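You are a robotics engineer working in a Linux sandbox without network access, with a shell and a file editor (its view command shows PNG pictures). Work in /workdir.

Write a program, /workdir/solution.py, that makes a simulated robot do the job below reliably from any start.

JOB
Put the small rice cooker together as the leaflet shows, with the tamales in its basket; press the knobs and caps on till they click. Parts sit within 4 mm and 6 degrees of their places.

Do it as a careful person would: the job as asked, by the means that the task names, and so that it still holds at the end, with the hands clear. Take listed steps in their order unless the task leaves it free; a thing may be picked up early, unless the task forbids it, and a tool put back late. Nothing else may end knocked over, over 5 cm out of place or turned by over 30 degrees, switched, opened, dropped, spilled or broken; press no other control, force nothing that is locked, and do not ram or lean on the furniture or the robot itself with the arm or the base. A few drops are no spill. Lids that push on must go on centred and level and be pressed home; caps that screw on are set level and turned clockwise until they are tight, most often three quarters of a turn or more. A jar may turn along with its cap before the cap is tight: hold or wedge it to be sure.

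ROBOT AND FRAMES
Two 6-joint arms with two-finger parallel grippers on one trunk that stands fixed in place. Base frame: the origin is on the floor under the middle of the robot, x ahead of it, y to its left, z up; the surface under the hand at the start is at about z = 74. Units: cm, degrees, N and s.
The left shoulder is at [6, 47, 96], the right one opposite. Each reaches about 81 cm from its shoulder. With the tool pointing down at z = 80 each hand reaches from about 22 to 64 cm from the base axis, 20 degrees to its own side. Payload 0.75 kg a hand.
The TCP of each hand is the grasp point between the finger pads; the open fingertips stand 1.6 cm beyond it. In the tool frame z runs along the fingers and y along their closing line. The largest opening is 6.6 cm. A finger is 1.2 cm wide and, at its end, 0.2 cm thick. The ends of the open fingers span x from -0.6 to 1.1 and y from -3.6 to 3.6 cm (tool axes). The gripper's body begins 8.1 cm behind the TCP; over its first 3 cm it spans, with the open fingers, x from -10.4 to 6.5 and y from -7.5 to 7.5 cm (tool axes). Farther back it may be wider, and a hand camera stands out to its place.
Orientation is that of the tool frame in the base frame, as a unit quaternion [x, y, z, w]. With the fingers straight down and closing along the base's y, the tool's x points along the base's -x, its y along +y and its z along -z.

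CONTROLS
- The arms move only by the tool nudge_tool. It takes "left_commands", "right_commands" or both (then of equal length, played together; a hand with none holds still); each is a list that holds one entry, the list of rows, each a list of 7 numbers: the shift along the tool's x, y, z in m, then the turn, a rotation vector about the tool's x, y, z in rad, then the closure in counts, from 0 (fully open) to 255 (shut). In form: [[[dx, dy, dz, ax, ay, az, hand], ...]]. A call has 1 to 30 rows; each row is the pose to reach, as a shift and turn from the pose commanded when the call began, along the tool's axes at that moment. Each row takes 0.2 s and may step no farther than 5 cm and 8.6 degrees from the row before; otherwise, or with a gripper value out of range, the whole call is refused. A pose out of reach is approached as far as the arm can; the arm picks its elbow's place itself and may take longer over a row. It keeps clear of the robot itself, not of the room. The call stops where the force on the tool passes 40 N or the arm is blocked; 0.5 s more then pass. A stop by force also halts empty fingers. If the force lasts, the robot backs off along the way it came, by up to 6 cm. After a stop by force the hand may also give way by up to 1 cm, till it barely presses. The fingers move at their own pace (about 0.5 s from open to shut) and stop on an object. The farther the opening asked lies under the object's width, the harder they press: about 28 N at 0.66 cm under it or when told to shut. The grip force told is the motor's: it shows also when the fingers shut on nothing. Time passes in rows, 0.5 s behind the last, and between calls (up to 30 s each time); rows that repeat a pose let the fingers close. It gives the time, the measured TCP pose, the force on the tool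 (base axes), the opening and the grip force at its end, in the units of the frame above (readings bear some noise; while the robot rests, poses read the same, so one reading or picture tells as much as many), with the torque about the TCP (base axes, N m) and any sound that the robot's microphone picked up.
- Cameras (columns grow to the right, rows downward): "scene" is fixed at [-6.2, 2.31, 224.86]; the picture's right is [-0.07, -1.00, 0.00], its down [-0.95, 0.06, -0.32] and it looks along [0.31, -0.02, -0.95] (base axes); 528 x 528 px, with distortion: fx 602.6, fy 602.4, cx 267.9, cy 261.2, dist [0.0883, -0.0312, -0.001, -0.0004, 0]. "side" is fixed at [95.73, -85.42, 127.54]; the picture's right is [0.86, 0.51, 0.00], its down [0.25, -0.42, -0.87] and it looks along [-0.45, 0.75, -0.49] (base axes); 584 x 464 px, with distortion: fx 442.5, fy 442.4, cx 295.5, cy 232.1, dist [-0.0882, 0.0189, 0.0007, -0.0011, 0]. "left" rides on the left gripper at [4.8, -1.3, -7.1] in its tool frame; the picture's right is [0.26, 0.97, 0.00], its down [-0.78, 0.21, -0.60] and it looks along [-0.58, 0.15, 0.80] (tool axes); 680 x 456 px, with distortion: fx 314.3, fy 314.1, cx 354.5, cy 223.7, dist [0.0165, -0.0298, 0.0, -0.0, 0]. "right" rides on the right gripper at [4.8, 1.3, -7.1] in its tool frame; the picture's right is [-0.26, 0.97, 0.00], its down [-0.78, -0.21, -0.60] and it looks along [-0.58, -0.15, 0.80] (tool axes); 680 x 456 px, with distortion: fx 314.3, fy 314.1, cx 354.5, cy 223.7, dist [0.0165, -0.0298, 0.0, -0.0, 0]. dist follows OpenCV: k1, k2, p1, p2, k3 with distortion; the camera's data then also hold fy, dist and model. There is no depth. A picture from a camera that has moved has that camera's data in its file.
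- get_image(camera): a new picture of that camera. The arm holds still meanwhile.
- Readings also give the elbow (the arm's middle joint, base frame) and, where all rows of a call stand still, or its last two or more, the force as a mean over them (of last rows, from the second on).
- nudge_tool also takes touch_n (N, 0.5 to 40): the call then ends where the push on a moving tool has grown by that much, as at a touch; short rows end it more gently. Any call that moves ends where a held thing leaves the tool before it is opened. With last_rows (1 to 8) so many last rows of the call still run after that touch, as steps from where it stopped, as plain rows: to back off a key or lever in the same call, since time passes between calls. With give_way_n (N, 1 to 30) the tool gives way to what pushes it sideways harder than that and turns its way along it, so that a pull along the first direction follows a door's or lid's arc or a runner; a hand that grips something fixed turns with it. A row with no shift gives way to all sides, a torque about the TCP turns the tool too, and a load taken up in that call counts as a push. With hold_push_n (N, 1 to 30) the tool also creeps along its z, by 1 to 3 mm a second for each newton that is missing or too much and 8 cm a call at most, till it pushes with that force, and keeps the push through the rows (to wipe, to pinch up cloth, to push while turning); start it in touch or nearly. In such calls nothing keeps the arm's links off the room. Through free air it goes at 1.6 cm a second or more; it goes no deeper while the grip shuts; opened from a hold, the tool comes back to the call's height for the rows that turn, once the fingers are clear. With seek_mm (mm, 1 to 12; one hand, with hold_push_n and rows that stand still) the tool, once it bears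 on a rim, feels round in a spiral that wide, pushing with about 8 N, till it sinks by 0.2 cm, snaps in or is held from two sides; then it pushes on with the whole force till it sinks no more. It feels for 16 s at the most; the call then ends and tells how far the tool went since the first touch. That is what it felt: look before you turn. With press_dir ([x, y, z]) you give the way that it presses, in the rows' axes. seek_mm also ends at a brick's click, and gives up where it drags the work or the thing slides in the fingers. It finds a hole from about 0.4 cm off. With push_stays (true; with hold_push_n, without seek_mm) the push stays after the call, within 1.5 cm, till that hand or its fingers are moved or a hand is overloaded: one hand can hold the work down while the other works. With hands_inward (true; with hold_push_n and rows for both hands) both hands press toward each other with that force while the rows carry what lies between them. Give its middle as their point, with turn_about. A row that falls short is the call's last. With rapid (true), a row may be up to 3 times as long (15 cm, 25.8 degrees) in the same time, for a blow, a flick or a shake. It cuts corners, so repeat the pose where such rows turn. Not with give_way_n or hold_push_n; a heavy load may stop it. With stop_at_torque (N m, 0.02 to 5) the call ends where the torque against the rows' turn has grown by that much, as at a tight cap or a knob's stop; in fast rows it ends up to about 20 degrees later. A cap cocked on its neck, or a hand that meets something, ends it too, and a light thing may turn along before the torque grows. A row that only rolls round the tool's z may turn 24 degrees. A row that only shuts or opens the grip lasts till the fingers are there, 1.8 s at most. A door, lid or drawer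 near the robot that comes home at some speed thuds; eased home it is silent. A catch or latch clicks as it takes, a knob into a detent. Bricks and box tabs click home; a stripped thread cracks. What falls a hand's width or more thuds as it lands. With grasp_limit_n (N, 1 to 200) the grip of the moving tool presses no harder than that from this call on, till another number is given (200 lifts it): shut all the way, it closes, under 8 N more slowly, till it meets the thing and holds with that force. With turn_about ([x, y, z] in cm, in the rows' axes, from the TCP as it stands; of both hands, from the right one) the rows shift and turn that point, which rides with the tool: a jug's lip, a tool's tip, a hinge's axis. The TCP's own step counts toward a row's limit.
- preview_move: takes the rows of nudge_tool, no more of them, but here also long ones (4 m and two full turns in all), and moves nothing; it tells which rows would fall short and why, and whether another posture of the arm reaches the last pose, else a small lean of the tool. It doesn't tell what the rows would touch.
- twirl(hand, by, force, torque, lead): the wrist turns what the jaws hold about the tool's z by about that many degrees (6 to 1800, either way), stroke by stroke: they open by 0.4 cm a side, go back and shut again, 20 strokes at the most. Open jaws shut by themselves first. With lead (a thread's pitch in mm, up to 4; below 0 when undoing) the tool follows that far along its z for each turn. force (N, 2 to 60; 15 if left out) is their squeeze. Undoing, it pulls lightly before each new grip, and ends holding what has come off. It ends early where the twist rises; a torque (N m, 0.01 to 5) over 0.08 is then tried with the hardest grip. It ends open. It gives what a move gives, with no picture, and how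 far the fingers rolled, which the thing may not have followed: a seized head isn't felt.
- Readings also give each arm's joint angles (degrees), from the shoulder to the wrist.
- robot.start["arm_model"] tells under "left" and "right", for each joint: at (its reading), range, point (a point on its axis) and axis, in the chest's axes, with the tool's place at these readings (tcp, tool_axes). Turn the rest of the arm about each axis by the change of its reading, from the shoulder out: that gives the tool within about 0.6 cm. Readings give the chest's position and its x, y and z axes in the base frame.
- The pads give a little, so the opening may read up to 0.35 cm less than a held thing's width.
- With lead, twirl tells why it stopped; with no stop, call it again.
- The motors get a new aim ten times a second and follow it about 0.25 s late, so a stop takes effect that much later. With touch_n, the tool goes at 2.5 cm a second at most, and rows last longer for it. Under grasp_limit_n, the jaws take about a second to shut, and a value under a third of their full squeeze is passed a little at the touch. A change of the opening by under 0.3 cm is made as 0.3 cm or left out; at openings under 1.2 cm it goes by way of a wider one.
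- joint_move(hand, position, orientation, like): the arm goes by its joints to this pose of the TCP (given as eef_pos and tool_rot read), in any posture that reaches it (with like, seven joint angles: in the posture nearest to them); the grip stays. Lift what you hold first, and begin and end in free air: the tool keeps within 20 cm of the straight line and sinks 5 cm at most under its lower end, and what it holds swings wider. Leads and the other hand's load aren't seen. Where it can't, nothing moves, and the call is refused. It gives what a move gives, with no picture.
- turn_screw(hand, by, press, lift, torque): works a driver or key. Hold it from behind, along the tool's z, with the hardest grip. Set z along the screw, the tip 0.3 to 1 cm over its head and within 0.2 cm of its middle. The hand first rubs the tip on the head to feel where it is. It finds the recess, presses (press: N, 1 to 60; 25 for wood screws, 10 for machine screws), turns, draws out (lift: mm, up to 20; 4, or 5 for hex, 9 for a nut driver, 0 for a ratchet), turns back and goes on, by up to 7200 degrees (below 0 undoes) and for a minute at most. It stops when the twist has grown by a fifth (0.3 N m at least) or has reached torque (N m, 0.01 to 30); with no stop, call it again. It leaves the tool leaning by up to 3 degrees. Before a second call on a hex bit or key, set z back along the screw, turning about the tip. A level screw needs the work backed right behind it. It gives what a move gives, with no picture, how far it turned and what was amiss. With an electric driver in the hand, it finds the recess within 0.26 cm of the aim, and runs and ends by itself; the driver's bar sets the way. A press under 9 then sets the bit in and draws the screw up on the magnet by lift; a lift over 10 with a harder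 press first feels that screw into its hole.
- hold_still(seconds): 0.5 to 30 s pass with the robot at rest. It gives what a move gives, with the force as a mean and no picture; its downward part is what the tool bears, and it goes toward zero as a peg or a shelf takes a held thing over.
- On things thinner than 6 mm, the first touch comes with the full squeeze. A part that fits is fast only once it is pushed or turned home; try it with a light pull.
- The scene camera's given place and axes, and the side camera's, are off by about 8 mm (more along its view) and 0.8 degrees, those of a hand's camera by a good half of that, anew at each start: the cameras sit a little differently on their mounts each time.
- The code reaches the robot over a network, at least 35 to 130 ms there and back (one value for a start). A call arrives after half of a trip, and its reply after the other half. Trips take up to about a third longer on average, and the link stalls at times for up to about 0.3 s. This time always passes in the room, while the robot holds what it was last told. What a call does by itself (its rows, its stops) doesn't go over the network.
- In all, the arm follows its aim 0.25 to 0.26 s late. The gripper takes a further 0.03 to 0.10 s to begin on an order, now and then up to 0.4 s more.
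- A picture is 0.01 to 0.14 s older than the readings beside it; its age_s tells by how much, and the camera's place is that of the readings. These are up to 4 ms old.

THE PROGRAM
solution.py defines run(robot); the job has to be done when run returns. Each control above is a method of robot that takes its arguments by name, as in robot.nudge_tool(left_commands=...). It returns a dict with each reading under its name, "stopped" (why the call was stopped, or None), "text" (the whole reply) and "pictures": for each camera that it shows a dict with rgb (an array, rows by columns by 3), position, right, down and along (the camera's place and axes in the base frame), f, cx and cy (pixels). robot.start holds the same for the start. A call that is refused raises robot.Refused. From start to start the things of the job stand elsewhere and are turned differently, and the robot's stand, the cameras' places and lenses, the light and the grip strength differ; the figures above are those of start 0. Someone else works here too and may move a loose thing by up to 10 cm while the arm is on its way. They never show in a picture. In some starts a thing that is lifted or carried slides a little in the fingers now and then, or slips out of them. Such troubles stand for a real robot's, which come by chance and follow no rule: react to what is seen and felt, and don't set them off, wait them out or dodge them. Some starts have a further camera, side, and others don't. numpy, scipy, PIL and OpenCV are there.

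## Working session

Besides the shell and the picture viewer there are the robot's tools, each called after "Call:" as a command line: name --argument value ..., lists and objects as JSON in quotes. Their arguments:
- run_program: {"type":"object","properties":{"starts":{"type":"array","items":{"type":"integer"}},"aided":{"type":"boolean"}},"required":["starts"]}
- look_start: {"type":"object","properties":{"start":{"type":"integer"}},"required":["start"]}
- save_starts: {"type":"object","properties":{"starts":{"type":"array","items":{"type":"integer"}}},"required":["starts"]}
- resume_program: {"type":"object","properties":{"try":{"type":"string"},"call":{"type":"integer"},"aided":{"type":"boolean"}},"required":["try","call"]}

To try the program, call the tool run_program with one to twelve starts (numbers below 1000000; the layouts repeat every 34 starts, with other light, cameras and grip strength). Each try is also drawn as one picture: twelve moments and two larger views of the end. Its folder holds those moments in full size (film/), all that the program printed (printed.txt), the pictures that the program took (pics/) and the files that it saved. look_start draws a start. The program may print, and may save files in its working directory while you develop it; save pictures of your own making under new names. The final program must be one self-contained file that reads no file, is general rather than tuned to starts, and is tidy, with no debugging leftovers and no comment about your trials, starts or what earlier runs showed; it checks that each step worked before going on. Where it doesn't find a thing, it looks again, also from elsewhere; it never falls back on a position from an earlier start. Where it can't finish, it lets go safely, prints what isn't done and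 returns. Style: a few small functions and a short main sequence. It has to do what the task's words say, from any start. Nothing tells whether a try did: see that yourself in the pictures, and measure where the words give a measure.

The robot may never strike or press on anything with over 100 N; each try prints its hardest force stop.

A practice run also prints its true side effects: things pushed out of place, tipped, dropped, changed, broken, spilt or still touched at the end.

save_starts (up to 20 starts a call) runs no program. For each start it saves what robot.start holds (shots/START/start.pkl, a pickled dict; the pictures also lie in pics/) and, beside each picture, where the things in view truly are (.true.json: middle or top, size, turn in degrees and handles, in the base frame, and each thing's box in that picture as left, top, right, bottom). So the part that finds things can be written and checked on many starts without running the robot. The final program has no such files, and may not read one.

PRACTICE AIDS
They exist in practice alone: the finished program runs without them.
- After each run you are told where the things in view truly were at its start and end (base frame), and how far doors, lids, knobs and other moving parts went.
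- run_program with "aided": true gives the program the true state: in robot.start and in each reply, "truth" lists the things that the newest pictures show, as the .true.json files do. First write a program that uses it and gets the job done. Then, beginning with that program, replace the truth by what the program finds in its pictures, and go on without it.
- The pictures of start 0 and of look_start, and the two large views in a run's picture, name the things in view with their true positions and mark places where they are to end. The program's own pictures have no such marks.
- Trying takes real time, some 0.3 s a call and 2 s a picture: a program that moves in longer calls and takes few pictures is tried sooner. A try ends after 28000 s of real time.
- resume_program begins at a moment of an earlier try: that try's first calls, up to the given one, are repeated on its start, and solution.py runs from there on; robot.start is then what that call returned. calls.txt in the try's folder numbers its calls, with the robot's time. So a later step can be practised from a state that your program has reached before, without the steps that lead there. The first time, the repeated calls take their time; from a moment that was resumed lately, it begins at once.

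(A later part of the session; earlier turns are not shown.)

```bash
cd /workdir; grep -v '^$' runs/012_start1/printed.txt | cut -c1-200
```

```text
[5] find body 0.72
[5] find basket 0.67
[5] find pot 0.68
[5] find outer lid 0.71
[5] find inner lid 0.58
[37] find leaflet 0.77
[37] find drip cup 0.57
[37] find vent cap 0.65
[37] find button cap 0.51
[37] find float valve 0.58
[37] find paddle holder 0.68
[37] find lid knob 0.59
[37] find paddle 0.46
[37] find timer knob 0.6
[37] find tamale 0.57
[37] find paddle socket 0.57
[37] find valve socket 0.57
[37] find tamale 0.59
[37] find tamale 0.41
[37] checkpoint 0 t=61
[37] plan timer knob right 0.03 True tilt 10.0 lean 0.0 0.0
[40] pick timer knob 0.54  | err [ 0.27 -0.01 -0.19] T0
[42] pick timer knob 0.52  | err [ 0.32 -0.17 -0.17] T0
[45] grip 2.56 26.8 [ 0.11 -0.08  0.01]
[47] held timer knob 0.38  | err [ 0.26 -0.23 -0.13] T1 hand [ 0.04 -0.   -0.03] [-0.3 -0.6  0.3]
[51] held timer knob 0.35  | err [ 0.04 -0.14 -0.16] T1 hand [ 0.02 -0.03  0.01] [-3.5  1.1  3.4]
[51] over timer knob 0.56  off [-0.23  0.26  3.24] t3.8 y0.0 | err [ 0.04 -0.14 -0.16] T1 z7.3 hand [ 0.02 -0.03  0.01] [-3.5  1.1  3.4]
[53] held timer knob 0.35  | err [ 0.02 -0.12 -0.14] T4 hand [ 0.04 -0.03 -0.04] [-3.3  0.9  3.5]
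[53] over timer knob 0.57  off [ 0.21 -0.05  2.05] t0.6 y0.0 | err [ 0.02 -0.12 -0.14] T4 z6.0 hand [ 0.04 -0.03 -0.04] [-3.3  0.9  3.5]
[55] entry timer knob 0.00  off [ 0.16 -0.02  0.91] t0.1 y0.0 hand [ 0.04 -0.03 -0.04] [-3.3  0.9  3.5]
[56] probe 0.20 timer knob 0.00  off [-0.11 -0.01  0.46] t0.3 y0.0 hand [ 0.04 -0.03 -0.04] [-3.3  0.9  3.5]
[57] down timer knob 0.00  off [-0.04 -0.01  0.11] t0.4 y0.0 hand [ 0.04 -0.03 -0.04] [-3.3  0.9  3.5]
[58] heard snap
[58] push 8 [0.9, 3.0, 13.1] timer knob 0.00  off [-0.04 -0.01 -0.06] t0.6 y0.0 hand [ 0.04 -0.03 -0.04] [-3.3  0.9  3.5]
[62] placed timer knob 0.52  off [ 0.01 -0.   -0.05] t1.3 y0.0 | err [-0.02 -0.12 -0.14] T0 z4.0
[62] checkpoint 1 t=107
[62] plan button cap left 0.09 True tilt 15.0 lean 0.0 0.0
[66] pick button cap 0.54  | err [-0.61  0.11 -0.08] T0
[69] pick button cap 0.46  | err [-0.63  0.08 -0.02] T0
[70] grip 1.97 27.1 [-0.13  0.15 -0.17]
[72] held button cap 0.38  | err [-0.62  0.01  0.04] T0 hand [ 0.01 -0.16 -0.05] [-0.5 -1.4  0.5]
[75] held button cap 0.48  | err [ 0.08 -0.13 -0.09] T1 hand [-0.   -0.17 -0.05] [0.9 0.1 1.4]
[75] over button cap 0.60  off [-0.11  0.03  3.17] t1.7 y0.0 | err [ 0.08 -0.13 -0.09] T1 z7.2 hand [-0.   -0.17 -0.05] [0.9 0.1 1.4]
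[77] held button cap 0.45  | err [ 0.12 -0.19 -0.06] T1 hand [ 0.   -0.17 -0.05] [0.9 0.  1.5]
[77] over button cap 0.55  off [-0.07  0.08  2.  ] t0.1 y0.0 | err [ 0.12 -0.19 -0.06] T1 z6.0 hand [ 0.   -0.17 -0.05] [0.9 0.  1.5]
[79] entry button cap 0.00  off [-0.   -0.22  1.02] t0.4 y0.0 hand [ 0.   -0.17 -0.05] [0.9 0.  1.5]
[80] probe -0.01 button cap 0.00  off [-0.04  0.07  0.25] t0.2 y0.0 hand [ 0.   -0.17 -0.05] [0.9 0.  1.5]
[81] down button cap 0.00  off [0.03 0.12 0.08] t0.2 y0.0 hand [ 0.   -0.17 -0.05] [0.9 0.  1.5]
[82] heard snap
[82] push 8 [0.6, -0.9, 14.5] button cap 0.00  off [ 0.03  0.09 -0.04] t0.2 y0.0 hand [ 0.   -0.17 -0.05] [0.9 0.  1.5]
[86] placed button cap 0.62  off [ 0.02  0.05 -0.08] t0.5 y0.0 | err [ 0.11 -0.21 -0.13] T0 z4.0
[86] checkpoint 2 t=146
[86] plan pot left 0.02 True tilt 30.0 lean 0.0 0.4
[90] pick pot 0.68  | err [-0.32  0.2   0.01] T0
[92] pick pot 0.67  | err [-0.34  0.19  0.01] T0
[93] grip 0.29 26.8 [0.15 0.22 0.01]
[95] held pot 0.60  | err [ 0.01  0.17 -0.17] T2 hand [ 0.08 -0.24  0.1 ] [ 0.9 -1.4 -1.5]
[100] held pot 0.65  | err [0.07 0.12 0.05] T2 hand [ 0.09 -0.26  0.08] [ 0.4 -0.3 -2.2]
[100] over pot 0.68  off [-0.35 -0.07 10.55] t1.4 y0.0 | err [0.07 0.12 0.05] T2 z14.1 hand [ 0.09 -0.26  0.08] [ 0.4 -0.3 -2.2]
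[103] held pot 0.66  | err [0.13 0.12 0.01] T0 hand [ 0.11 -0.27  0.06] [ 0.4 -0.1 -2.3]
[103] over pot 0.66  off [0.16 0.19 9.31] t0.1 y0.0 | err [0.13 0.12 0.01] T0 z13.1 hand [ 0.11 -0.27  0.06] [ 0.4 -0.1 -2.3]
[104] entry pot 0.00  off [-0.09  0.02  7.86] t0.1 y0.0 hand [ 0.11 -0.27  0.06] [ 0.4 -0.1 -2.3]
[105] probe 0.08 pot 0.00  off [ 0.09 -0.06  6.98] t0.2 y0.0 hand [ 0.11 -0.27  0.06] [ 0.4 -0.1 -2.3]
[106] down pot 0.00  off [-0.17 -0.03  0.38] t0.0 y0.0 hand [ 0.11 -0.27  0.06] [ 0.4 -0.1 -2.3]
[110] placed pot 0.70  off [-0.05  0.06 -0.08] t0.6 y0.0 | err [ 0.22  0.05 -0.18] T0 z4.0
[110] checkpoint 3 t=180
[110] plan basket right 0.0 True tilt 20.0 lean 0.0 0.0
[114] pick basket 0.67  | err [ 0.76  0.3  -0.05] T0
[116] pick basket 0.62  | err [ 0.71  0.26 -0.04] T0
[117] grip 0.29 26.8 [-0.04 -0.02  0.01]
[119] held basket 0.60  | err [ 0.81  0.08 -0.04] T2 hand [-0.05 -0.12 -0.11] [ 2.1 -2.4 -0.9]
[124] held basket 0.60  | err [ 0.23 -0.16 -0.15] T2 hand [-0.22 -0.11  0.01] [ 1.8 -1.  -2.7]
[124] over basket 0.63  off [-0.08 -0.91  3.44] t1.6 y2.4 | err [ 0.03 -0.17 -0.  ] T2 z11.6 hand [-0.22 -0.11  0.01] [ 1.8 -1.  -2.7]
[127] held basket 0.68  | err [ 0.24 -0.11 -0.17] T1 hand [-0.31 -0.09  0.06] [ 1.4 -1.  -3.6]
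[127] over basket 0.59  off [-0.09  0.28  2.3 ] t0.7 y1.4 | err [ 0.04 -0.11 -0.04] T1 z10.8 hand [-0.31 -0.09  0.06] [ 1.4 -1.  -3.6]
[129] entry basket 0.00  off [-0.11 -0.08  0.8 ] t0.4 y-0.3 hand [-0.31 -0.09  0.06] [ 1.4 -1.  -3.6]
[130] probe 0.16 basket 0.00  off [0.14 0.13 0.33] t0.2 y-0.2 hand [-0.31 -0.09  0.06] [ 1.4 -1.  -3.6]
[131] down basket 0.00  off [ 0.05 -0.01 -0.02] t0.2 y-0.1 hand [-0.31 -0.09  0.06] [ 1.4 -1.  -3.6]
[135] placed basket 0.68  off [ 0.04 -0.08 -0.16] t0.6 y1.7 | err [-0.06 -0.12 -0.1 ] T0 z8.6
[135] checkpoint 4 t=214
[135] plan tamale left 2.09 True tilt 35.0 lean 7.0 0.7
[139] pick tamale 0.52  | err [ 0.33 -0.12 -0.09] T0
[142] pick tamale 0.55  | err [ 0.27 -0.03  0.08] T0
[144] grip 2.7 3.3 [-0.01  0.06  0.01]
[146] held tamale 0.54  | err [ 0.2  -0.14 -0.04] T0 hand [ 0.06 -0.17  0.02] [ 0.7 -0.7 -0.6]
[152] held tamale 0.62  | err [ 0.24  0.28 -0.02] T8 hand [ 0.05 -0.19  0.05] [ 0.8 -0.8 -0.4]
[152] over tamale 0.66  off [-0.06 -0.12  3.64] t7.1 y-0.7 | err [0.06 0.43 0.25] T8 z4.2 hand [ 0.05 -0.19  0.05] [ 0.8 -0.8 -0.4]
[155] held tamale 0.54  | err [ 0.17  0.28 -0.11] T8 hand [ 0.05 -0.18  0.06] [ 0.7 -0.9 -0.4]
[155] over tamale 0.64  off [0.05 0.12 2.34] t7.1 y0.4 | err [0.01 0.41 0.15] T8 z2.9 hand [ 0.05 -0.18  0.06] [ 0.7 -0.9 -0.4]
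[157] entry tamale 0.00  off [0.05 0.06 2.25] t7.7 y-0.7 hand [ 0.05 -0.18  0.06] [ 0.7 -0.9 -0.4]
[158] probe -0.60 tamale 0.00  off [ 0.03  0.01 -0.02] t6.7 y0.6 hand [ 0.05 -0.18  0.06] [ 0.7 -0.9 -0.4]
[162] placed tamale 0.62  off [-0.04 -0.01  0.16] t0.3 y0.1 | err [ 0.12  0.5  -0.12] T0 z1.2
[162] checkpoint 5 t=254
[162] plan tamale left 1.63 True tilt 30.0 lean 7.0 0.2
[167] pick tamale 0.60  | err [0.12 0.11 0.03] T0
[169] pick tamale 0.50  | err [-0.05  0.09  0.1 ] T0
[170] grip 2.69 4.7 [ 0.21 -0.16  0.09]
[172] held tamale 0.46  | err [-0.19 -0.1  -0.  ] T0 hand [-0.23 -0.19  0.13] [0.9 0.  0.4]
[178] held tamale 0.53  | err [0.31 0.39 0.3 ] T9 hand [-0.23 -0.19  0.15] [ 1.4 -0.2  0.2]
[178] over tamale 0.66  off [0.02 0.22 3.27] t7.7 y-0.1 | err [0.17 0.62 0.54] T9 z3.4 hand [-0.23 -0.19  0.15] [ 1.4 -0.2  0.2]
[181] held tamale 0.55  | err [0.29 0.35 0.2 ] T8 hand [-0.23 -0.18  0.17] [ 1.6 -0.3 -0.1]
[181] over tamale 0.63  off [-0.06  0.1   1.77] t7.5 y0.1 | err [0.15 0.58 0.44] T8 z2.1 hand [-0.23 -0.18  0.17] [ 1.6 -0.3 -0.1]
[182] entry tamale 0.00  off [ 0.01 -0.04  0.81] t6.8 y-0.1 hand [-0.23 -0.18  0.17] [ 1.6 -0.3 -0.1]
[183] probe 0.41 tamale 0.00  off [ 0.22 -0.03  0.53] t6.9 y0.3 hand [-0.23 -0.18  0.17] [ 1.6 -0.3 -0.1]
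[187] placed tamale 0.35  off [-0.09  0.07  0.22] t2.1 y-1.6 | err [ 0.11  0.76 -0.1 ] T0 z1.2
[187] checkpoint 6 t=291
[187] plan tamale left 2.53 True tilt 35.0 lean 0.0 0.6
[193] pick tamale 0.37  | err [ 0.17 -0.27 -0.31] T7
[195] pick tamale 0.36  | err [ 0.07 -0.34 -0.29] T7
[196] grip 2.7 3.3 [-0.09  0.08 -0.13]
[198] held tamale 0.38  | err [ 0.5  -0.22 -0.21] T5 hand [ 0.26 -0.08 -0.22] [ 1.5 16.2 -2.4]
[203] held tamale 0.47  | err [ 0.27  0.31 -0.36] T12 hand [ 0.38 -0.11 -0.31] [ 3.5 15.2 -2.7]
[203] over tamale 0.65  off [-0.15 -0.25  3.27] t1.7 y-0.5 | err [ 0.13  0.54 -0.13] T12 z3.4 hand [ 0.38 -0.11 -0.31] [ 3.5 15.2 -2.7]
[206] held tamale 0.47  | err [ 0.36  0.52 -0.3 ] T12 hand [ 0.42 -0.08 -0.4 ] [ 3.2 15.5 -3. ]
[206] over tamale 0.62  off [-0.28  0.07  2.23] t0.5 y0.2 | err [ 0.22  0.75 -0.07] T12 z2.4 hand [ 0.42 -0.08 -0.4 ] [ 3.2 15.5 -3. ]
[207] entry tamale 0.00  off [0.07 0.03 1.43] t0.4 y0.0 hand [ 0.42 -0.08 -0.4 ] [ 3.2 15.5 -3. ]
[208] probe 0.10 tamale 0.00  off [ 0.06 -0.02  0.6 ] t0.3 y-0.1 hand [ 0.42 -0.08 -0.4 ] [ 3.2 15.5 -3. ]
[212] placed tamale 0.52  off [-0.06 -0.2   0.13] t1.7 y-1.8 | err [ 0.07  0.86 -0.17] T0 z1.2
[212] checkpoint 7 t=329
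[212] plan inner lid right 0.01 True tilt 25.0 lean 0.0 0.0
[216] pick inner lid 0.50  | err [ 0.9  -0.04  0.18] T0
[219] pick inner lid 0.58  | err [ 0.77 -0.13  0.13] T0
[220] grip 1.5 26.7 [-0.2   0.07  0.01]
[222] held inner lid 0.55  | err [ 0.74 -0.23  0.17] T1 hand [-0.03  0.   -0.  ] [-0.2  0.1  0.1]
[227] held inner lid 0.57  | err [ 0.02 -0.01 -0.09] T0 hand [-0.01  0.    0.  ] [-0.3  0.3  0.1]
[227] over inner lid 0.59  off [ 0.24 -0.22  3.24] t0.4 y0.0 | err [-0.09  0.23  0.12] T0 z7.3 hand [-0.01  0.    0.  ] [-0.3  0.3  0.1]
[230] held inner lid 0.58  | err [ 0.11 -0.16  0.  ] T0 hand [-0. -0.  0.] [-0.4  0.3  0.1]
[230] over inner lid 0.56  off [0.11 0.27 2.12] t0.1 y0.0 | err [0.   0.08 0.21] T0 z6.2 hand [-0. -0.  0.] [-0.4  0.3  0.1]
[231] entry inner lid 0.00  off [-0.01  0.02  1.16] t0.2 y0.0 hand [-0. -0.  0.] [-0.4  0.3  0.1]
[232] probe 0.18 inner lid 0.00  off [-0.11 -0.04  0.3 ] t0.4 y0.0 hand [-0. -0.  0.] [-0.4  0.3  0.1]
[233] down inner lid 0.00  off [-0.08  0.06  0.18] t0.4 y0.0 hand [-0. -0.  0.] [-0.4  0.3  0.1]
[237] placed inner lid 0.56  off [0.   0.25 0.08] t0.4 y0.0 | err [0.29 0.08 0.06] T0 z4.3
[237] checkpoint 8 t=365
[237] plan outer lid left 0.4 True tilt 40.0 lean 0.0 0.0
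[241] pick outer lid 0.72  | err [ 0.01 -0.2  -0.91] T0
[243] pick outer lid 0.65  | err [-0.04 -0.19 -0.91] T0
[244] grip 3.34 27.0 [-0.11  0.   -0.05]
[246] held outer lid 0.62  | err [-0.07 -0.22 -0.91] T1 hand [-0.04 -0.13  0.02] [ 0.1 -0.1 -0.1]
[251] held outer lid 0.60  | err [ 0.15 -0.08 -0.84] T0 hand [-0.   -0.13  0.02] [ 0.1  0.  -0.1]
[251] over outer lid 0.62  off [ 0.02 -0.42  6.34] t0.2 y0.2 | err [-0.16 -0.01 -0.76] T0 z6.4 hand [-0.   -0.13  0.02] [ 0.1  0.  -0.1]
[254] held outer lid 0.60  | err [ 0.08  0.03 -0.86] T1 hand [ 0.01 -0.14  0.01] [ 0.1  0.1 -0.1]
[254] over outer lid 0.61  off [-0.06  0.02  5.8 ] t0.6 y-0.3 | err [-0.21  0.08 -0.8 ] T1 z5.9 hand [ 0.01 -0.14  0.01] [ 0.1  0.1 -0.1]
[256] entry outer lid 0.00  off [0.1  0.02 2.3 ] t0.4 y0.2 hand [ 0.01 -0.14  0.01] [ 0.1  0.1 -0.1]
[257] probe -0.06 outer lid 0.00  off [-0.01  0.04  1.34] t0.4 y-0.1 hand [ 0.01 -0.14  0.01] [ 0.1  0.1 -0.1]
[258] down outer lid 0.00  off [-0.01  0.04  0.13] t0.2 y-0.2 hand [ 0.01 -0.14  0.01] [ 0.1  0.1 -0.1]
[262] placed outer lid 0.63  off [ 0.02  0.09 -0.1 ] t0.2 y-0.6 | err [-0.   -0.11 -0.9 ] T0 z0.2
[262] checkpoint 9 t=402
[262] plan float valve left 0.17 True tilt 35.0 lean 0.0 0.0
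[268] pick float valve 0.50  | err [ 0.42 -0.   -0.09] T0
[271] pick float valve 0.56  | err [ 0.37  0.11 -0.08] T0
[273] grip 1.46 27.4 [0.   0.01 0.07]
[275] held float valve 0.55  | err [ 0.31  0.14 -0.09] T1 hand [-0.03 -0.14 -0.08] [ 0.2 -0.4 -0.2]
[279] held float valve 0.54  | err [ 0.16  0.01 -0.15] T1 hand [ 0.01 -0.12 -0.13] [ 0.1  0.3 -0. ]
[279] over float valve 0.00  off [-0.38 -0.53  3.38] t1.1 y0.0 | err [-0.01  0.06  0.8 ] T1 z4.5 hand [ 0.01 -0.12 -0.13] [ 0.1  0.3 -0. ]
[281] held float valve 0.51  | err [ 0.14 -0.02 -0.08] T1 hand [ 0.01 -0.13 -0.15] [0. 1. 0.]
[281] over float valve 0.00  off [-0.04  0.05  2.44] t0.7 y0.0 | err [-0.03  0.03  0.87] T1 z3.6 hand [ 0.01 -0.13 -0.15] [0. 1. 0.]
[282] entry float valve 0.00  off [-0.01  0.06  2.01] t0.3 y0.0 hand [ 0.01 -0.13 -0.15] [0. 1. 0.]
[283] probe -0.09 float valve 0.00  off [0.01 0.08 0.53] t0.2 y0.0 hand [ 0.01 -0.13 -0.15] [0. 1. 0.]
[284] down float valve 0.00  off [ 0.03 -0.08  0.03] t0.1 y0.0 hand [ 0.01 -0.13 -0.15] [0. 1. 0.]
[287] placed float valve 0.63  off [ 0.   -0.06 -0.08] t0.6 y0.0 | err [0.07 0.09 0.74] T0 z1.1
[287] checkpoint 10 t=441
[287] plan vent cap right 0.13 True tilt 20.0 lean 0.0 0.0
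[291] pick vent cap 0.60  | err [1.01 0.15 0.02] T0
[293] pick vent cap 0.54  | err [1.   0.17 0.03] T0
[294] grip 2.78 26.6 [0.39 0.07 0.21]
[296] held vent cap 0.54  | err [ 1.04  0.13 -0.06] T1 hand [-0.1  -0.01  0.01] [-0.  -0.2  0. ]
[299] held vent cap 0.60  | err [ 0.22  0.03 -0.06] T1 hand [-0.11 -0.01  0.02] [ 0.  -0.3  0. ]
[299] over vent cap 0.00  off [ 0.03 -0.6   3.52] t0.4 y0.0 | err [0.07 0.06 0.87] T1 z5.9 hand [-0.11 -0.01  0.02] [ 0.  -0.3  0. ]
[301] held vent cap 0.59  | err [ 0.29  0.03 -0.08] T0 hand [-0.11 -0.01  0.02] [ 0.  -0.4  0. ]
[301] over vent cap 0.00  off [-0.06  0.14  2.49] t0.3 y0.0 | err [0.14 0.06 0.85] T0 z4.8 hand [-0.11 -0.01  0.02] [ 0.  -0.4  0. ]
[302] entry vent cap 0.00  off [-0.02  0.09  1.83] t0.1 y0.0 hand [-0.11 -0.01  0.02] [ 0.  -0.4  0. ]
[303] probe 0.14 vent cap 0.00  off [ 0.02 -0.    0.74] t0.4 y0.0 hand [-0.11 -0.01  0.02] [ 0.  -0.4  0. ]
[304] down vent cap 0.00  off [ 0.02  0.09 -0.1 ] t0.3 y0.0 hand [-0.11 -0.01  0.02] [ 0.  -0.4  0. ]
[305] heard snap
[305] push 8 [-1.7, -3.2, 12.3] vent cap 0.00  off [ 0.04  0.07 -0.2 ] t0.6 y0.0 hand [-0.11 -0.01  0.02] [ 0.  -0.4  0. ]
[309] placed vent cap 0.67  off [-0.01  0.05  0.05] t0.2 y0.0 | err [0.1  0.02 0.81] T0 z2.4
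[309] checkpoint 11 t=477
[309] plan lid knob left 0.18 True tilt 35.0 lean 0.0 0.0
[313] pick lid knob 0.55  | err [-0.26 -0.31  0.04] T0
[315] pick lid knob 0.53  | err [-0.25 -0.34  0.04] T0
[316] grip 3.68 26.6 [-0.14  0.1   0.02]
[318] held lid knob 0.55  | err [-0.19 -0.34  0.04] T0 hand [-0.01 -0.15  0.01] [ 0.2 -0.  -0.1]
[322] held lid knob 0.55  | err [ 0.16  0.01 -0.07] T0 hand [ 0.   -0.15  0.02] [ 0.2 -0.1 -0.2]
[322] over lid knob 0.00  off [ 0.14 -0.2   3.23] t0.1 y0.0 | err [ 0.06 -0.03  0.03] T0 z7.3 hand [ 0.   -0.15  0.02] [ 0.2 -0.1 -0.2]
[324] held lid knob 0.54  | err [ 0.22  0.05 -0.08] T1 hand [ 0.01 -0.16  0.01] [ 0.1 -0.  -0.2]
[324] over lid knob 0.00  off [-0.1   0.06  1.92] t0.5 y0.0 | err [0.12 0.01 0.02] T1 z6.0 hand [ 0.01 -0.16  0.01] [ 0.1 -0.  -0.2]
[325] entry lid knob 0.00  off [0.02 0.07 1.72] t0.4 y0.0 hand [ 0.01 -0.16  0.01] [ 0.1 -0.  -0.2]
[326] probe 0.25 lid knob 0.00  off [0.   0.01 0.65] t0.3 y0.0 hand [ 0.01 -0.16  0.01] [ 0.1 -0.  -0.2]
[327] down lid knob 0.00  off [0.07 0.08 0.13] t0.6 y0.0 hand [ 0.01 -0.16  0.01] [ 0.1 -0.  -0.2]
[328] push 8 [-0.5, 0.3, 13.3] lid knob 0.00  off [0.06 0.08 0.1 ] t0.8 y0.0 hand [ 0.01 -0.16  0.01] [ 0.1 -0.  -0.2]
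[329] heard snap
[329] push 16 [8.0, -8.7, 22.4] lid knob 0.00  off [-0.    0.04 -0.03] t0.7 y0.0 hand [ 0.01 -0.16  0.01] [ 0.1 -0.  -0.2]
[333] placed lid knob 0.59  off [0.02 0.1  0.04] t0.2 y0.0 | err [0.07 0.   0.04] T0 z4.2
[333] checkpoint 12 t=516
[333] plan paddle holder right 0.0 True tilt 20.0 lean 0.0 0.0
[337] pick paddle holder 0.68  | err [ 0.35 -0.35  0.09] T0
[339] pick paddle holder 0.65  | err [ 0.13 -0.44  0.06] T0
[341] grip 3.81 26.9 [ 0.08  0.07 -0.03]
[343] held paddle holder 0.62  | err [ 0.06 -0.33 -0.02] T1 hand [-0.07 -0.    0.03] [-0.1 -0.4  0. ]
[346] held paddle holder 0.58  | err [ 0.24 -0.07 -0.07] T0 hand [-0.07  0.    0.03] [-0.2 -0.3  0. ]
[346] over paddle holder 0.46  off [-0.01 -0.04  7.05] t0.6 y0.0 | err [ 0.24 -0.07 -0.07] T0 z10.9 hand [-0.07  0.    0.03] [-0.2 -0.3  0. ]
[348] held paddle holder 0.57  | err [ 0.19 -0.08 -0.03] T0 hand [-0.06  0.01  0.02] [-0.5 -0.4  0. ]
[348] over paddle holder 0.46  off [-0.1   0.02  5.8 ] t0.2 y0.0 | err [ 0.19 -0.08 -0.03] T0 z9.7 hand [-0.06  0.01  0.02] [-0.5 -0.4  0. ]
[349] entry paddle holder 0.00  off [0.03 0.04 4.99] t0.1 y0.0 hand [-0.06  0.01  0.02] [-0.5 -0.4  0. ]
[350] probe -0.06 paddle holder 0.00  off [0.03 0.13 3.79] t0.1 y0.0 hand [-0.06  0.01  0.02] [-0.5 -0.4  0. ]
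[351] down paddle holder 0.00  off [0.09 0.02 0.04] t0.3 y0.0 hand [-0.06  0.01  0.02] [-0.5 -0.4  0. ]
[354] placed paddle holder 0.71  off [ 0.1   0.02 -0.01] t0.1 y0.0 | err [ 0.17 -0.1  -0.03] T0 z3.9
[354] checkpoint 13 t=547
[354] plan drip cup right 0.25 True tilt 50.0 lean 0.0 0.0
[358] pick drip cup 0.58  | err [ 0.67  0.02 -0.07] T0
[360] pick drip cup 0.56  | err [ 0.65  0.03 -0.07] T0
[361] grip 4.35 26.8 [ 0.15 -0.08  0.12]
[363] held drip cup 0.49  | err [ 0.67 -0.05 -0.11] T1 hand [-0.03  0.03  0.03] [-0.   0.   0.1]
[367] held drip cup 0.53  | err [-0.21  0.04 -0.07] T1 hand [-0.    0.05 -0.01] [-0.2 -0.1  0.2]
[367] over drip cup 0.48  off [-0.06  0.15  5.65] t1.0 y0.0 | err [-0.21  0.04 -0.07] T1 z10.7 hand [-0.    0.05 -0.01] [-0.2 -0.1  0.2]
[369] held drip cup 0.53  | err [-0.18 -0.06 -0.04] T1 hand [ 0.01  0.05 -0.03] [-0.3 -0.   0.1]
[369] over drip cup 0.53  off [-0.13  0.02  4.37] t0.3 y0.0 | err [-0.18 -0.06 -0.04] T1 z9.5 hand [ 0.01  0.05 -0.03] [-0.3 -0.   0.1]
[370] entry drip cup 0.00  off [0.1  0.06 3.72] t0.1 y0.0 hand [ 0.01  0.05 -0.03] [-0.3 -0.   0.1]
[371] probe 0.07 drip cup 0.00  off [-0.02 -0.01  2.65] t0.1 y0.0 hand [ 0.01  0.05 -0.03] [-0.3 -0.   0.1]
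[372] down drip cup 0.00  off [-0.02 -0.03  0.09] t0.1 y0.0 hand [ 0.01  0.05 -0.03] [-0.3 -0.   0.1]
[375] placed drip cup 0.53  off [0.05 0.01 0.02] t0.4 y0.0 | err [-0.16 -0.15 -0.09] T0 z5.2
[375] checkpoint 14 t=579
[375] plan paddle right 0.08 True tilt 40.0 lean 0.0 -0.0
[380] pick paddle 0.51  | err [ 0.57  0.1  -0.16] T0
[382] pick paddle 0.55  | err [ 0.56  0.11 -0.17] T0
[383] grip 1.62 26.7 [-0.02  0.08  0.08]
[385] held paddle 0.40  | err [ 0.59  0.11 -0.23] T1 hand [ 0.05 -0.01  0.08] [-0.4 -0.5 -0.5]
[390] held paddle 0.45  | err [ 0.16 -0.   -0.13] T1 hand [-0.04 -0.01  0.03] [-0.1 -0.6 -0.2]
[390] over paddle 0.56  off [0.07 0.27 8.43] t0.6 y-0.3 | err [ 0.02  0.11 -0.12] T1 z8.7 hand [-0.04 -0.01  0.03] [-0.1 -0.6 -0.2]
[393] held paddle 0.44  | err [ 0.19 -0.07 -0.1 ] T1 hand [-0.05 -0.01  0.03] [ 0.1 -0.6  0. ]
[393] over paddle 0.53  off [0.08 0.15 7.04] t0.1 y-0.5 | err [ 0.03  0.06 -0.11] T1 z7.3 hand [-0.05 -0.01  0.03] [ 0.1 -0.6  0. ]
[394] entry paddle 0.00  off [0.04 0.1  6.38] t0.2 y0.1 hand [-0.05 -0.01  0.03] [ 0.1 -0.6  0. ]
[395] probe 0.02 paddle 0.00  off [-0.1   0.07  5.22] t0.3 y-0.0 hand [-0.05 -0.01  0.03] [ 0.1 -0.6  0. ]
[396] down paddle 0.00  off [-0.03  0.05  0.14] t0.0 y0.0 hand [-0.05 -0.01  0.03] [ 0.1 -0.6  0. ]
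[400] placed paddle 0.56  off [ 0.01 -0.01  0.19] t1.3 y-0.6 | err [ 0.08 -0.05 -0.06] T0 z0.5
[400] checkpoint 15 t=616
ALL DONE
```

View /workdir/runs/012_start1/film.png

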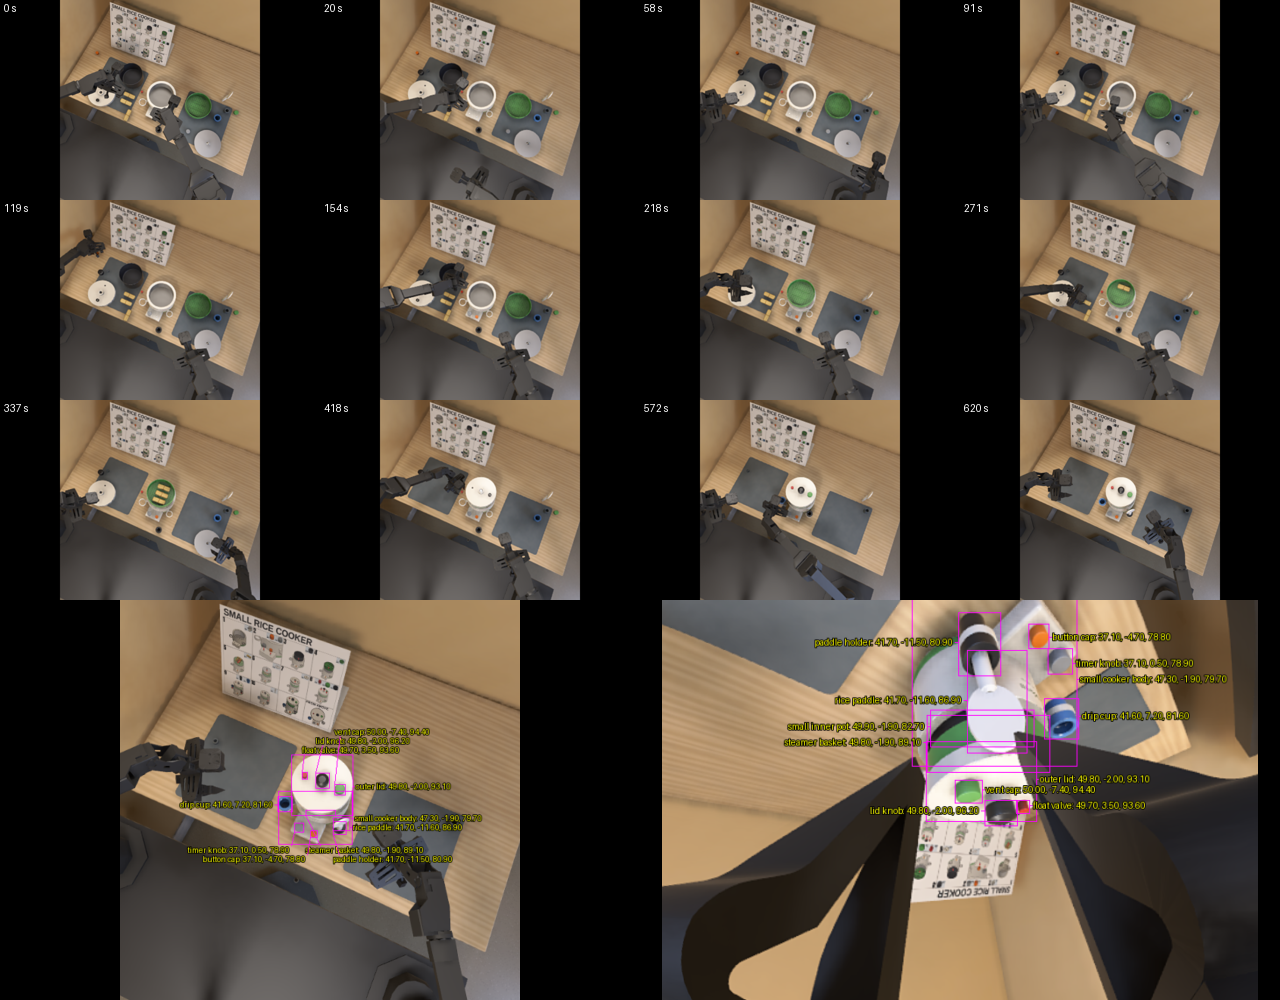

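```bash
cd /workdir; for s in 5 18; do echo == $s; grep -v '^$' runs/012_start$s/printed.txt | grep -v ' find ' | tail -32 | cut -c1-220; done
```

```text
== 5
    ~~~~~^^^^^^^^^^^^^^^^^^^^^^^^^^^^^^^
  File "solution.py", line 1396, in place
    if lower(cell, step, arm, variant, eyes):
       ~~~~~^^^^^^^^^^^^^^^^^^^^^^^^^^^^^^^^
  File "solution.py", line 1381, in lower
    arm.push(force)
    ~~~~~~~~^^^^^^^
  File "solution.py", line 677, in push
    self.command([self.q + before, self.q + self.bias], 0.35)
    ~~~~~~~~~~~~^^^^^^^^^^^^^^^^^^^^^^^^^^^^^^^^^^^^^^^^^^^^^
  File "solution.py", line 662, in command
    self.send([*part, part[-1]])
    ~~~~~~~~~^^^^^^^^^^^^^^^^^^^
  File "solution.py", line 655, in send
    raise Trouble(f"the {self.name} arm was stopped: {self.reply['stopped']}")
<run_path>.Trouble: the left arm was stopped: stopped in row 2 (left hand): the force on the tool passed its limit at 41 N (the readings are from after the stop); the commanded pose is now the measured one
During handling of the above exception, another exception occurred:
Traceback (most recent call last):
  File "solution.py", line 1567, in run
    fit_part(cell,step,part); checkpoint(cell,str(i+1),i+1)
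    ~~~~~~~~^^^^^^^^^^^^^^^^
  File "solution.py", line 1478, in fit_part
    recover(cell, part)
    ~~~~~~~^^^^^^^^^^^^
  File "solution.py", line 1438, in recover
    return set_down(cell, arm, rest)
  File "solution.py", line 1423, in set_down
    examine(cell, arm, [cell.view(arm)])
    ~~~~~~~^^^^^^^^^^^^^^^^^^^^^^^^^^^^^
  File "solution.py", line 1339, in examine
    raise Trouble(f"the {part.name} has slipped")
<run_path>.Trouble: the timer knob has slipped
== 18
Traceback (most recent call last):
  File "solution.py", line 1472, in fit_part
    place(cell, step, move.arm, variant)
    ~~~~~^^^^^^^^^^^^^^^^^^^^^^^^^^^^^^^
  File "solution.py", line 1396, in place
    if lower(cell, step, arm, variant, eyes):
       ~~~~~^^^^^^^^^^^^^^^^^^^^^^^^^^^^^^^^
  File "solution.py", line 1366, in lower
    arm.move(goal(rise), 0.3)
    ~~~~~~~~^^^^^^^^^^^^^^^^^
  File "solution.py", line 690, in move
    self.go(self.line(goal), pace)
            ~~~~~~~~~^^^^^^
  File "solution.py", line 686, in line
    raise Trouble(f"the {self.name} arm cannot reach there")
<run_path>.Trouble: the right arm cannot reach there
During handling of the above exception, another exception occurred:
Traceback (most recent call last):
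  File "solution.py", line 1567, in run
    fit_part(cell,step,part); checkpoint(cell,str(i+1),i+1)
    ~~~~~~~~^^^^^^^^^^^^^^^^
  File "solution.py", line 1478, in fit_part
    recover(cell, part)
    ~~~~~~~^^^^^^^^^^^^
  File "solution.py", line 1438, in recover
    return set_down(cell, arm, rest)
  File "solution.py", line 1422, in set_down
    cell.travel(arm, arm.solve(tool_goal(arm, target, HOVER)))
    ~~~~~~~~~~~^^^^^^^^^^^^^^^^^^^^^^^^^^^^^^^^^^^^^^^^^^^^^^^
  File "solution.py", line 1063, in travel
    raise Trouble(f"the {arm.name} arm cannot reach there")
<run_path>.Trouble: the right arm cannot reach there
```

```bash
cd /workdir; for s in 0 8 9; do echo == $s; grep -v '^$' runs/012_start$s/printed.txt | grep -E 'plan|TROUBLE|NOT|search|placed|Error|Trouble|File' | cut -c1-170; done
```

```text
== 0
[37] plan timer knob left 0.03 True tilt 10.0 lean 0.0 0.0
[59] placed timer knob 0.45  off [-0.01 -0.01  0.04] t0.5 y0.0 | err [-0.03 -0.22 -0.02] T0 z4.0
[59] plan button cap left 0.09 True tilt 15.0 lean 0.0 0.0
[135] TROUBLE the button cap does not go in
[143] plan button cap left 0.09 True tilt 15.0 lean 0.0 0.0
[178] placed button cap 0.59  off [-0.    0.02 -0.03] t0.4 y0.0 | err [ 0.14 -0.15 -0.07] T0 z4.0
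[178] plan pot left 0.02 True tilt 30.0 lean 0.0 0.4
[212] placed pot 0.72  off [-0.14  0.03  0.08] t0.4 y0.0 | err [ 0.1   0.02 -0.02] T0 z4.0
[212] plan basket right 0.0 True tilt 20.0 lean 0.0 0.0
[244] placed basket 0.69  off [-0.01  0.05 -0.01] t0.4 y0.1 | err [ 0.08 -0.14  0.05] T0 z8.6
[244] plan tamale left 2.45 True tilt 40.0 lean 14.0 0.8
[267] placed tamale 0.70  off [-0.01 -0.09 -0.02] t0.5 y0.4 | err [ 0.05  0.16 -0.33] T0 z1.2
[267] plan tamale left 2.03 True tilt 30.0 lean 7.0 0.2
[292] placed tamale 0.66  off [-0.08  0.08  0.18] t0.3 y1.0 | err [ 0.03  0.11 -0.12] T0 z1.2
[292] plan tamale left 2.22 True tilt 40.0 lean 0.0 0.6
[317] placed tamale 0.64  off [ 0.21 -0.13  0.12] t0.9 y-0.6 | err [ 0.07 -0.01 -0.18] T0 z1.2
[317] plan inner lid right 0.08 True tilt 30.0 lean 0.0 0.0
[350] placed inner lid 0.37  off [-0.05 -0.07 -0.11] t0.3 y0.0 | err [ 0.12  0.03 -0.13] T0 z4.3
[350] plan outer lid left 0.39 True tilt 35.0 lean 0.0 0.0
[375] placed outer lid 0.68  off [ 0.09  0.14 -0.11] t0.3 y0.4 | err [ 0.25 -0.08 -0.91] T0 z0.2
[375] plan float valve left 0.11 True tilt 25.0 lean 0.0 0.0
[405] placed float valve 0.59  off [ 0.05 -0.3  -0.14] t0.6 y0.0 | err [ 0.02 -0.06  0.7 ] T0 z1.1
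[405] plan vent cap right 0.19 True tilt 25.0 lean 0.0 0.0
[452] TROUBLE the right arm was stopped: stopped in row 2 (right hand): the force on the tool passed its limit at 40 N (the readings are from after the stop); the command
[461] plan vent cap right 0.2 True tilt 25.0 lean 0.0 0.0
[496] TROUBLE the right arm was stopped: stopped in row 5 (right hand): the force on the tool passed its limit at 40 N (the readings are from after the stop); the command
[505] plan vent cap right 0.19 True tilt 25.0 lean 0.0 -0.0
[530] placed vent cap 0.62  off [-0.02  0.03 -0.05] t0.7 y0.0 | err [0.1  0.01 0.72] T0 z2.4
[530] plan lid knob left 0.18 True tilt 35.0 lean 0.0 0.0
[553] placed lid knob 0.61  off [0.08 0.08 0.02] t0.1 y0.0 | err [ 0.07 -0.07  0.02] T0 z4.2
[553] plan paddle holder right 0.0 True tilt 20.0 lean 0.0 0.0
[573] placed paddle holder 0.69  off [-0.04  0.07  0.03] t0.2 y0.0 | err [ 0.22 -0.11  0.08] T0 z3.9
[573] plan drip cup right 1.06 True tilt 60.0 lean 0.0 0.0
[595] placed drip cup 0.56  off [-0.07  0.16  0.02] t0.4 y0.0 | err [-0.06 -0.15 -0.04] T0 z5.2
[595] plan paddle right 0.24 True tilt 50.0 lean 0.0 0.0
[621] placed paddle 0.55  off [ 0.12 -0.06  0.04] t0.3 y-0.1 | err [ 0.17 -0.09 -0.2 ] T0 z0.5
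== 8
[37] plan timer knob right 0.03 True tilt 10.0 lean 0.0 0.0
[60] placed timer knob 0.60  off [-0.02  0.02  0.01] t0.6 y0.0 | err [-0.01 -0.11 -0.03] T0 z4.0
[60] plan button cap left 0.09 True tilt 15.0 lean 0.0 0.0
[83] placed button cap 0.63  off [ 0.01  0.05 -0.07] t0.4 y0.0 | err [ 0.08 -0.13 -0.09] T0 z4.0
[83] plan pot left 0.02 True tilt 30.0 lean 0.0 0.4
[107] placed pot 0.70  off [-0.03  0.22 -0.11] t0.9 y0.0 | err [ 0.18 -0.04 -0.21] T0 z4.0
[107] plan basket right 0.0 True tilt 20.0 lean 0.0 0.0
[132] placed basket 0.66  off [-0.03  0.06 -0.12] t0.7 y0.8 | err [ 0.08 -0.08 -0.06] T0 z8.6
[132] plan tamale left 2.55 True tilt 35.0 lean 14.0 0.8
[157] placed tamale 0.70  off [-0.02 -0.18  0.18] t0.9 y-0.9 | err [-0.06  0.12 -0.11] T0 z1.2
[157] plan tamale left 1.78 True tilt 35.0 lean 7.0 0.7
[182] placed tamale 0.39  off [0.15 0.07 0.18] t1.8 y0.2 | err [ 0.18  0.1  -0.13] T0 z1.2
[182] plan tamale left 2.52 True tilt 35.0 lean 0.0 0.6
[207] placed tamale 0.66  off [0.04 0.15 0.23] t1.0 y-0.4 | err [ 0.22  0.16 -0.07] T0 z1.2
[207] plan inner lid right 0.02 True tilt 30.0 lean 0.0 0.0
[211] TROUBLE the inner lid is not where it was
[215] search inner lid 2 0.6
[215] plan inner lid right 0.02 True tilt 30.0 lean 0.0 -0.0
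[238] placed inner lid 0.57  off [0.1  0.28 0.06] t0.2 y0.0 | err [ 0.43 -0.1   0.04] T0 z4.3
[238] plan outer lid left 0.52 True tilt 40.0 lean 0.0 0.0
[264] placed outer lid 0.63  off [ 0.06 -0.03 -0.03] t0.3 y0.0 | err [-0.03 -0.07 -0.83] T0 z0.2
[264] plan float valve left 0.18 True tilt 25.0 lean 0.0 -0.0
[273] TROUBLE the left arm was stopped: stopped in row 1 (left hand): the force on the tool passed its limit at 40 N (the readings are from after the stop); the commanded
[279] search float valve 2 0.53
[279] plan float valve left 0.16 True tilt 25.0 lean 0.0 0.0
[298] placed float valve 0.64  off [ 0.04 -0.2  -0.11] t1.1 y0.0 | err [ 0.07 -0.02  0.69] T0 z1.1
[298] plan vent cap right 0.13 True tilt 20.0 lean 0.0 0.0
[324] placed vent cap 0.68  off [-0.32 -0.44 -0.05] t0.2 y0.0 | err [0.03 0.24 0.72] T0 z2.4
[324] plan lid knob left 0.18 True tilt 35.0 lean 0.0 0.0
[348] placed lid knob 0.61  off [0.   0.02 0.02] t0.2 y0.0 | err [0.   0.02 0.02] T0 z4.2
[348] plan paddle holder right 0.0 True tilt 20.0 lean 0.0 0.0
[368] placed paddle holder 0.66  off [-0.13  0.06  0.05] t0.4 y0.0 | err [ 0.12 -0.02  0.12] T0 z3.9
[368] plan drip cup right 0.61 True tilt 55.0 lean 0.0 0.0
[389] placed drip cup 0.61  off [-0.1  -0.04  0.04] t0.8 y0.0 | err [-0.12 -0.07 -0.12] T0 z5.2
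[389] plan paddle right 0.08 True tilt 40.0 lean 0.0 0.0
[415] placed paddle 0.62  off [0.04 0.04 0.04] t0.3 y0.4 | err [ 0.06 -0.04 -0.2 ] T0 z0.5
== 9
[37] plan timer knob right 0.03 True tilt 10.0 lean 0.0 0.0
[62] placed timer knob 0.58  off [-0.01  0.01  0.02] t0.5 y0.0 | err [ 0.02 -0.11 -0.06] T0 z4.0
[62] plan button cap left 0.09 True tilt 15.0 lean 0.0 0.0
[86] placed button cap 0.60  off [0.01 0.01 0.  ] t0.0 y0.0 | err [ 0.03 -0.09 -0.06] T0 z4.0
[86] plan pot left 0.02 True tilt 30.0 lean 0.0 0.4
[110] placed pot 0.72  off [-0.08  0.3  -0.11] t0.7 y0.0 | err [ 0.19 -0.   -0.21] T0 z4.0
[110] plan basket right 0.0 True tilt 20.0 lean 0.0 -0.0
[165] TROUBLE the basket does not go in
[173] plan basket right 0.05 True tilt 35.0 lean 0.0 0.0
[202] placed basket 0.59  off [ 0.08  0.13 -0.02] t1.0 y1.1 | err [-0.14 -0.06  0.04] T0 z8.6
[202] plan tamale left 2.28 True tilt 35.0 lean 14.0 0.8
[227] placed tamale 0.65  off [ 0.08 -0.    0.11] t1.3 y1.4 | err [ 0.4   0.14 -0.17] T0 z1.2
[227] plan tamale left 1.48 True tilt 25.0 lean 0.0 0.1
[252] placed tamale 0.36  off [-0.11  0.18 -0.18] t2.3 y0.6 | err [ 0.18 -0.14 -0.49] T0 z1.2
[252] plan tamale left 3.64 True tilt 20.0 lean 7.0 0.7
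[277] placed tamale 0.51  off [0.01 0.02 0.02] t1.5 y-1.0 | err [-0.15  0.14 -0.28] T0 z1.2
[277] plan inner lid right 0.05 True tilt 35.0 lean 0.0 -0.0
[302] placed inner lid 0.52  off [-0.03  0.19 -0.01] t0.6 y0.0 | err [ 0.08  0.01 -0.03] T0 z4.3
[302] plan outer lid left 0.46 True tilt 35.0 lean 0.0 0.0
[327] placed outer lid 0.61  off [ 0.1   0.   -0.07] t0.4 y-0.4 | err [ 0.02 -0.09 -0.87] T0 z0.2
[327] plan float valve left 0.13 True tilt 25.0 lean 0.0 0.0
[350] placed float valve 0.64  off [-0.   -0.05 -0.09] t0.9 y0.0 | err [ 0.01 -0.09  0.73] T0 z1.1
[350] plan vent cap right 0.26 True tilt 25.0 lean 0.0 0.0
[358] TROUBLE the fingers missed the vent cap
[364] search vent cap 2 0.71
[364] plan vent cap right 0.3 True tilt 25.0 lean 0.0 0.0
[373] TROUBLE the right arm was stopped: stopped in row 1 (right hand): the force on the tool passed its limit at 40 N (the readings are from after the stop); the command
[379] search vent cap 2 0.71
[379] plan vent cap right 0.29 True tilt 25.0 lean 0.0 -0.0
[386] TROUBLE the right arm was stopped: stopped in row 2 (right hand): the force on the tool passed its limit at 40 N (the readings are from after the stop); the command
[391] search vent cap 2 0.7
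[391] plan vent cap right 0.3 True tilt 25.0 lean 0.0 0.0
[397] TROUBLE the fingers missed the vent cap
[403] search vent cap 2 0.69
[403] plan vent cap right 0.3 True tilt 25.0 lean 0.0 0.0
[409] TROUBLE the fingers missed the vent cap
[415] search vent cap 2 0.7
[415] plan vent cap right 0.29 True tilt 25.0 lean 0.0 0.0
[424] TROUBLE the fingers missed the vent cap
[430] search vent cap 2 0.65
  File "solution.py", line 1567, in run
  File "solution.py", line 1479, in fit_part
    raise Trouble(f"the {part.name} could not be put in its place")
<run_path>.Trouble: the vent cap could not be put in its place
```

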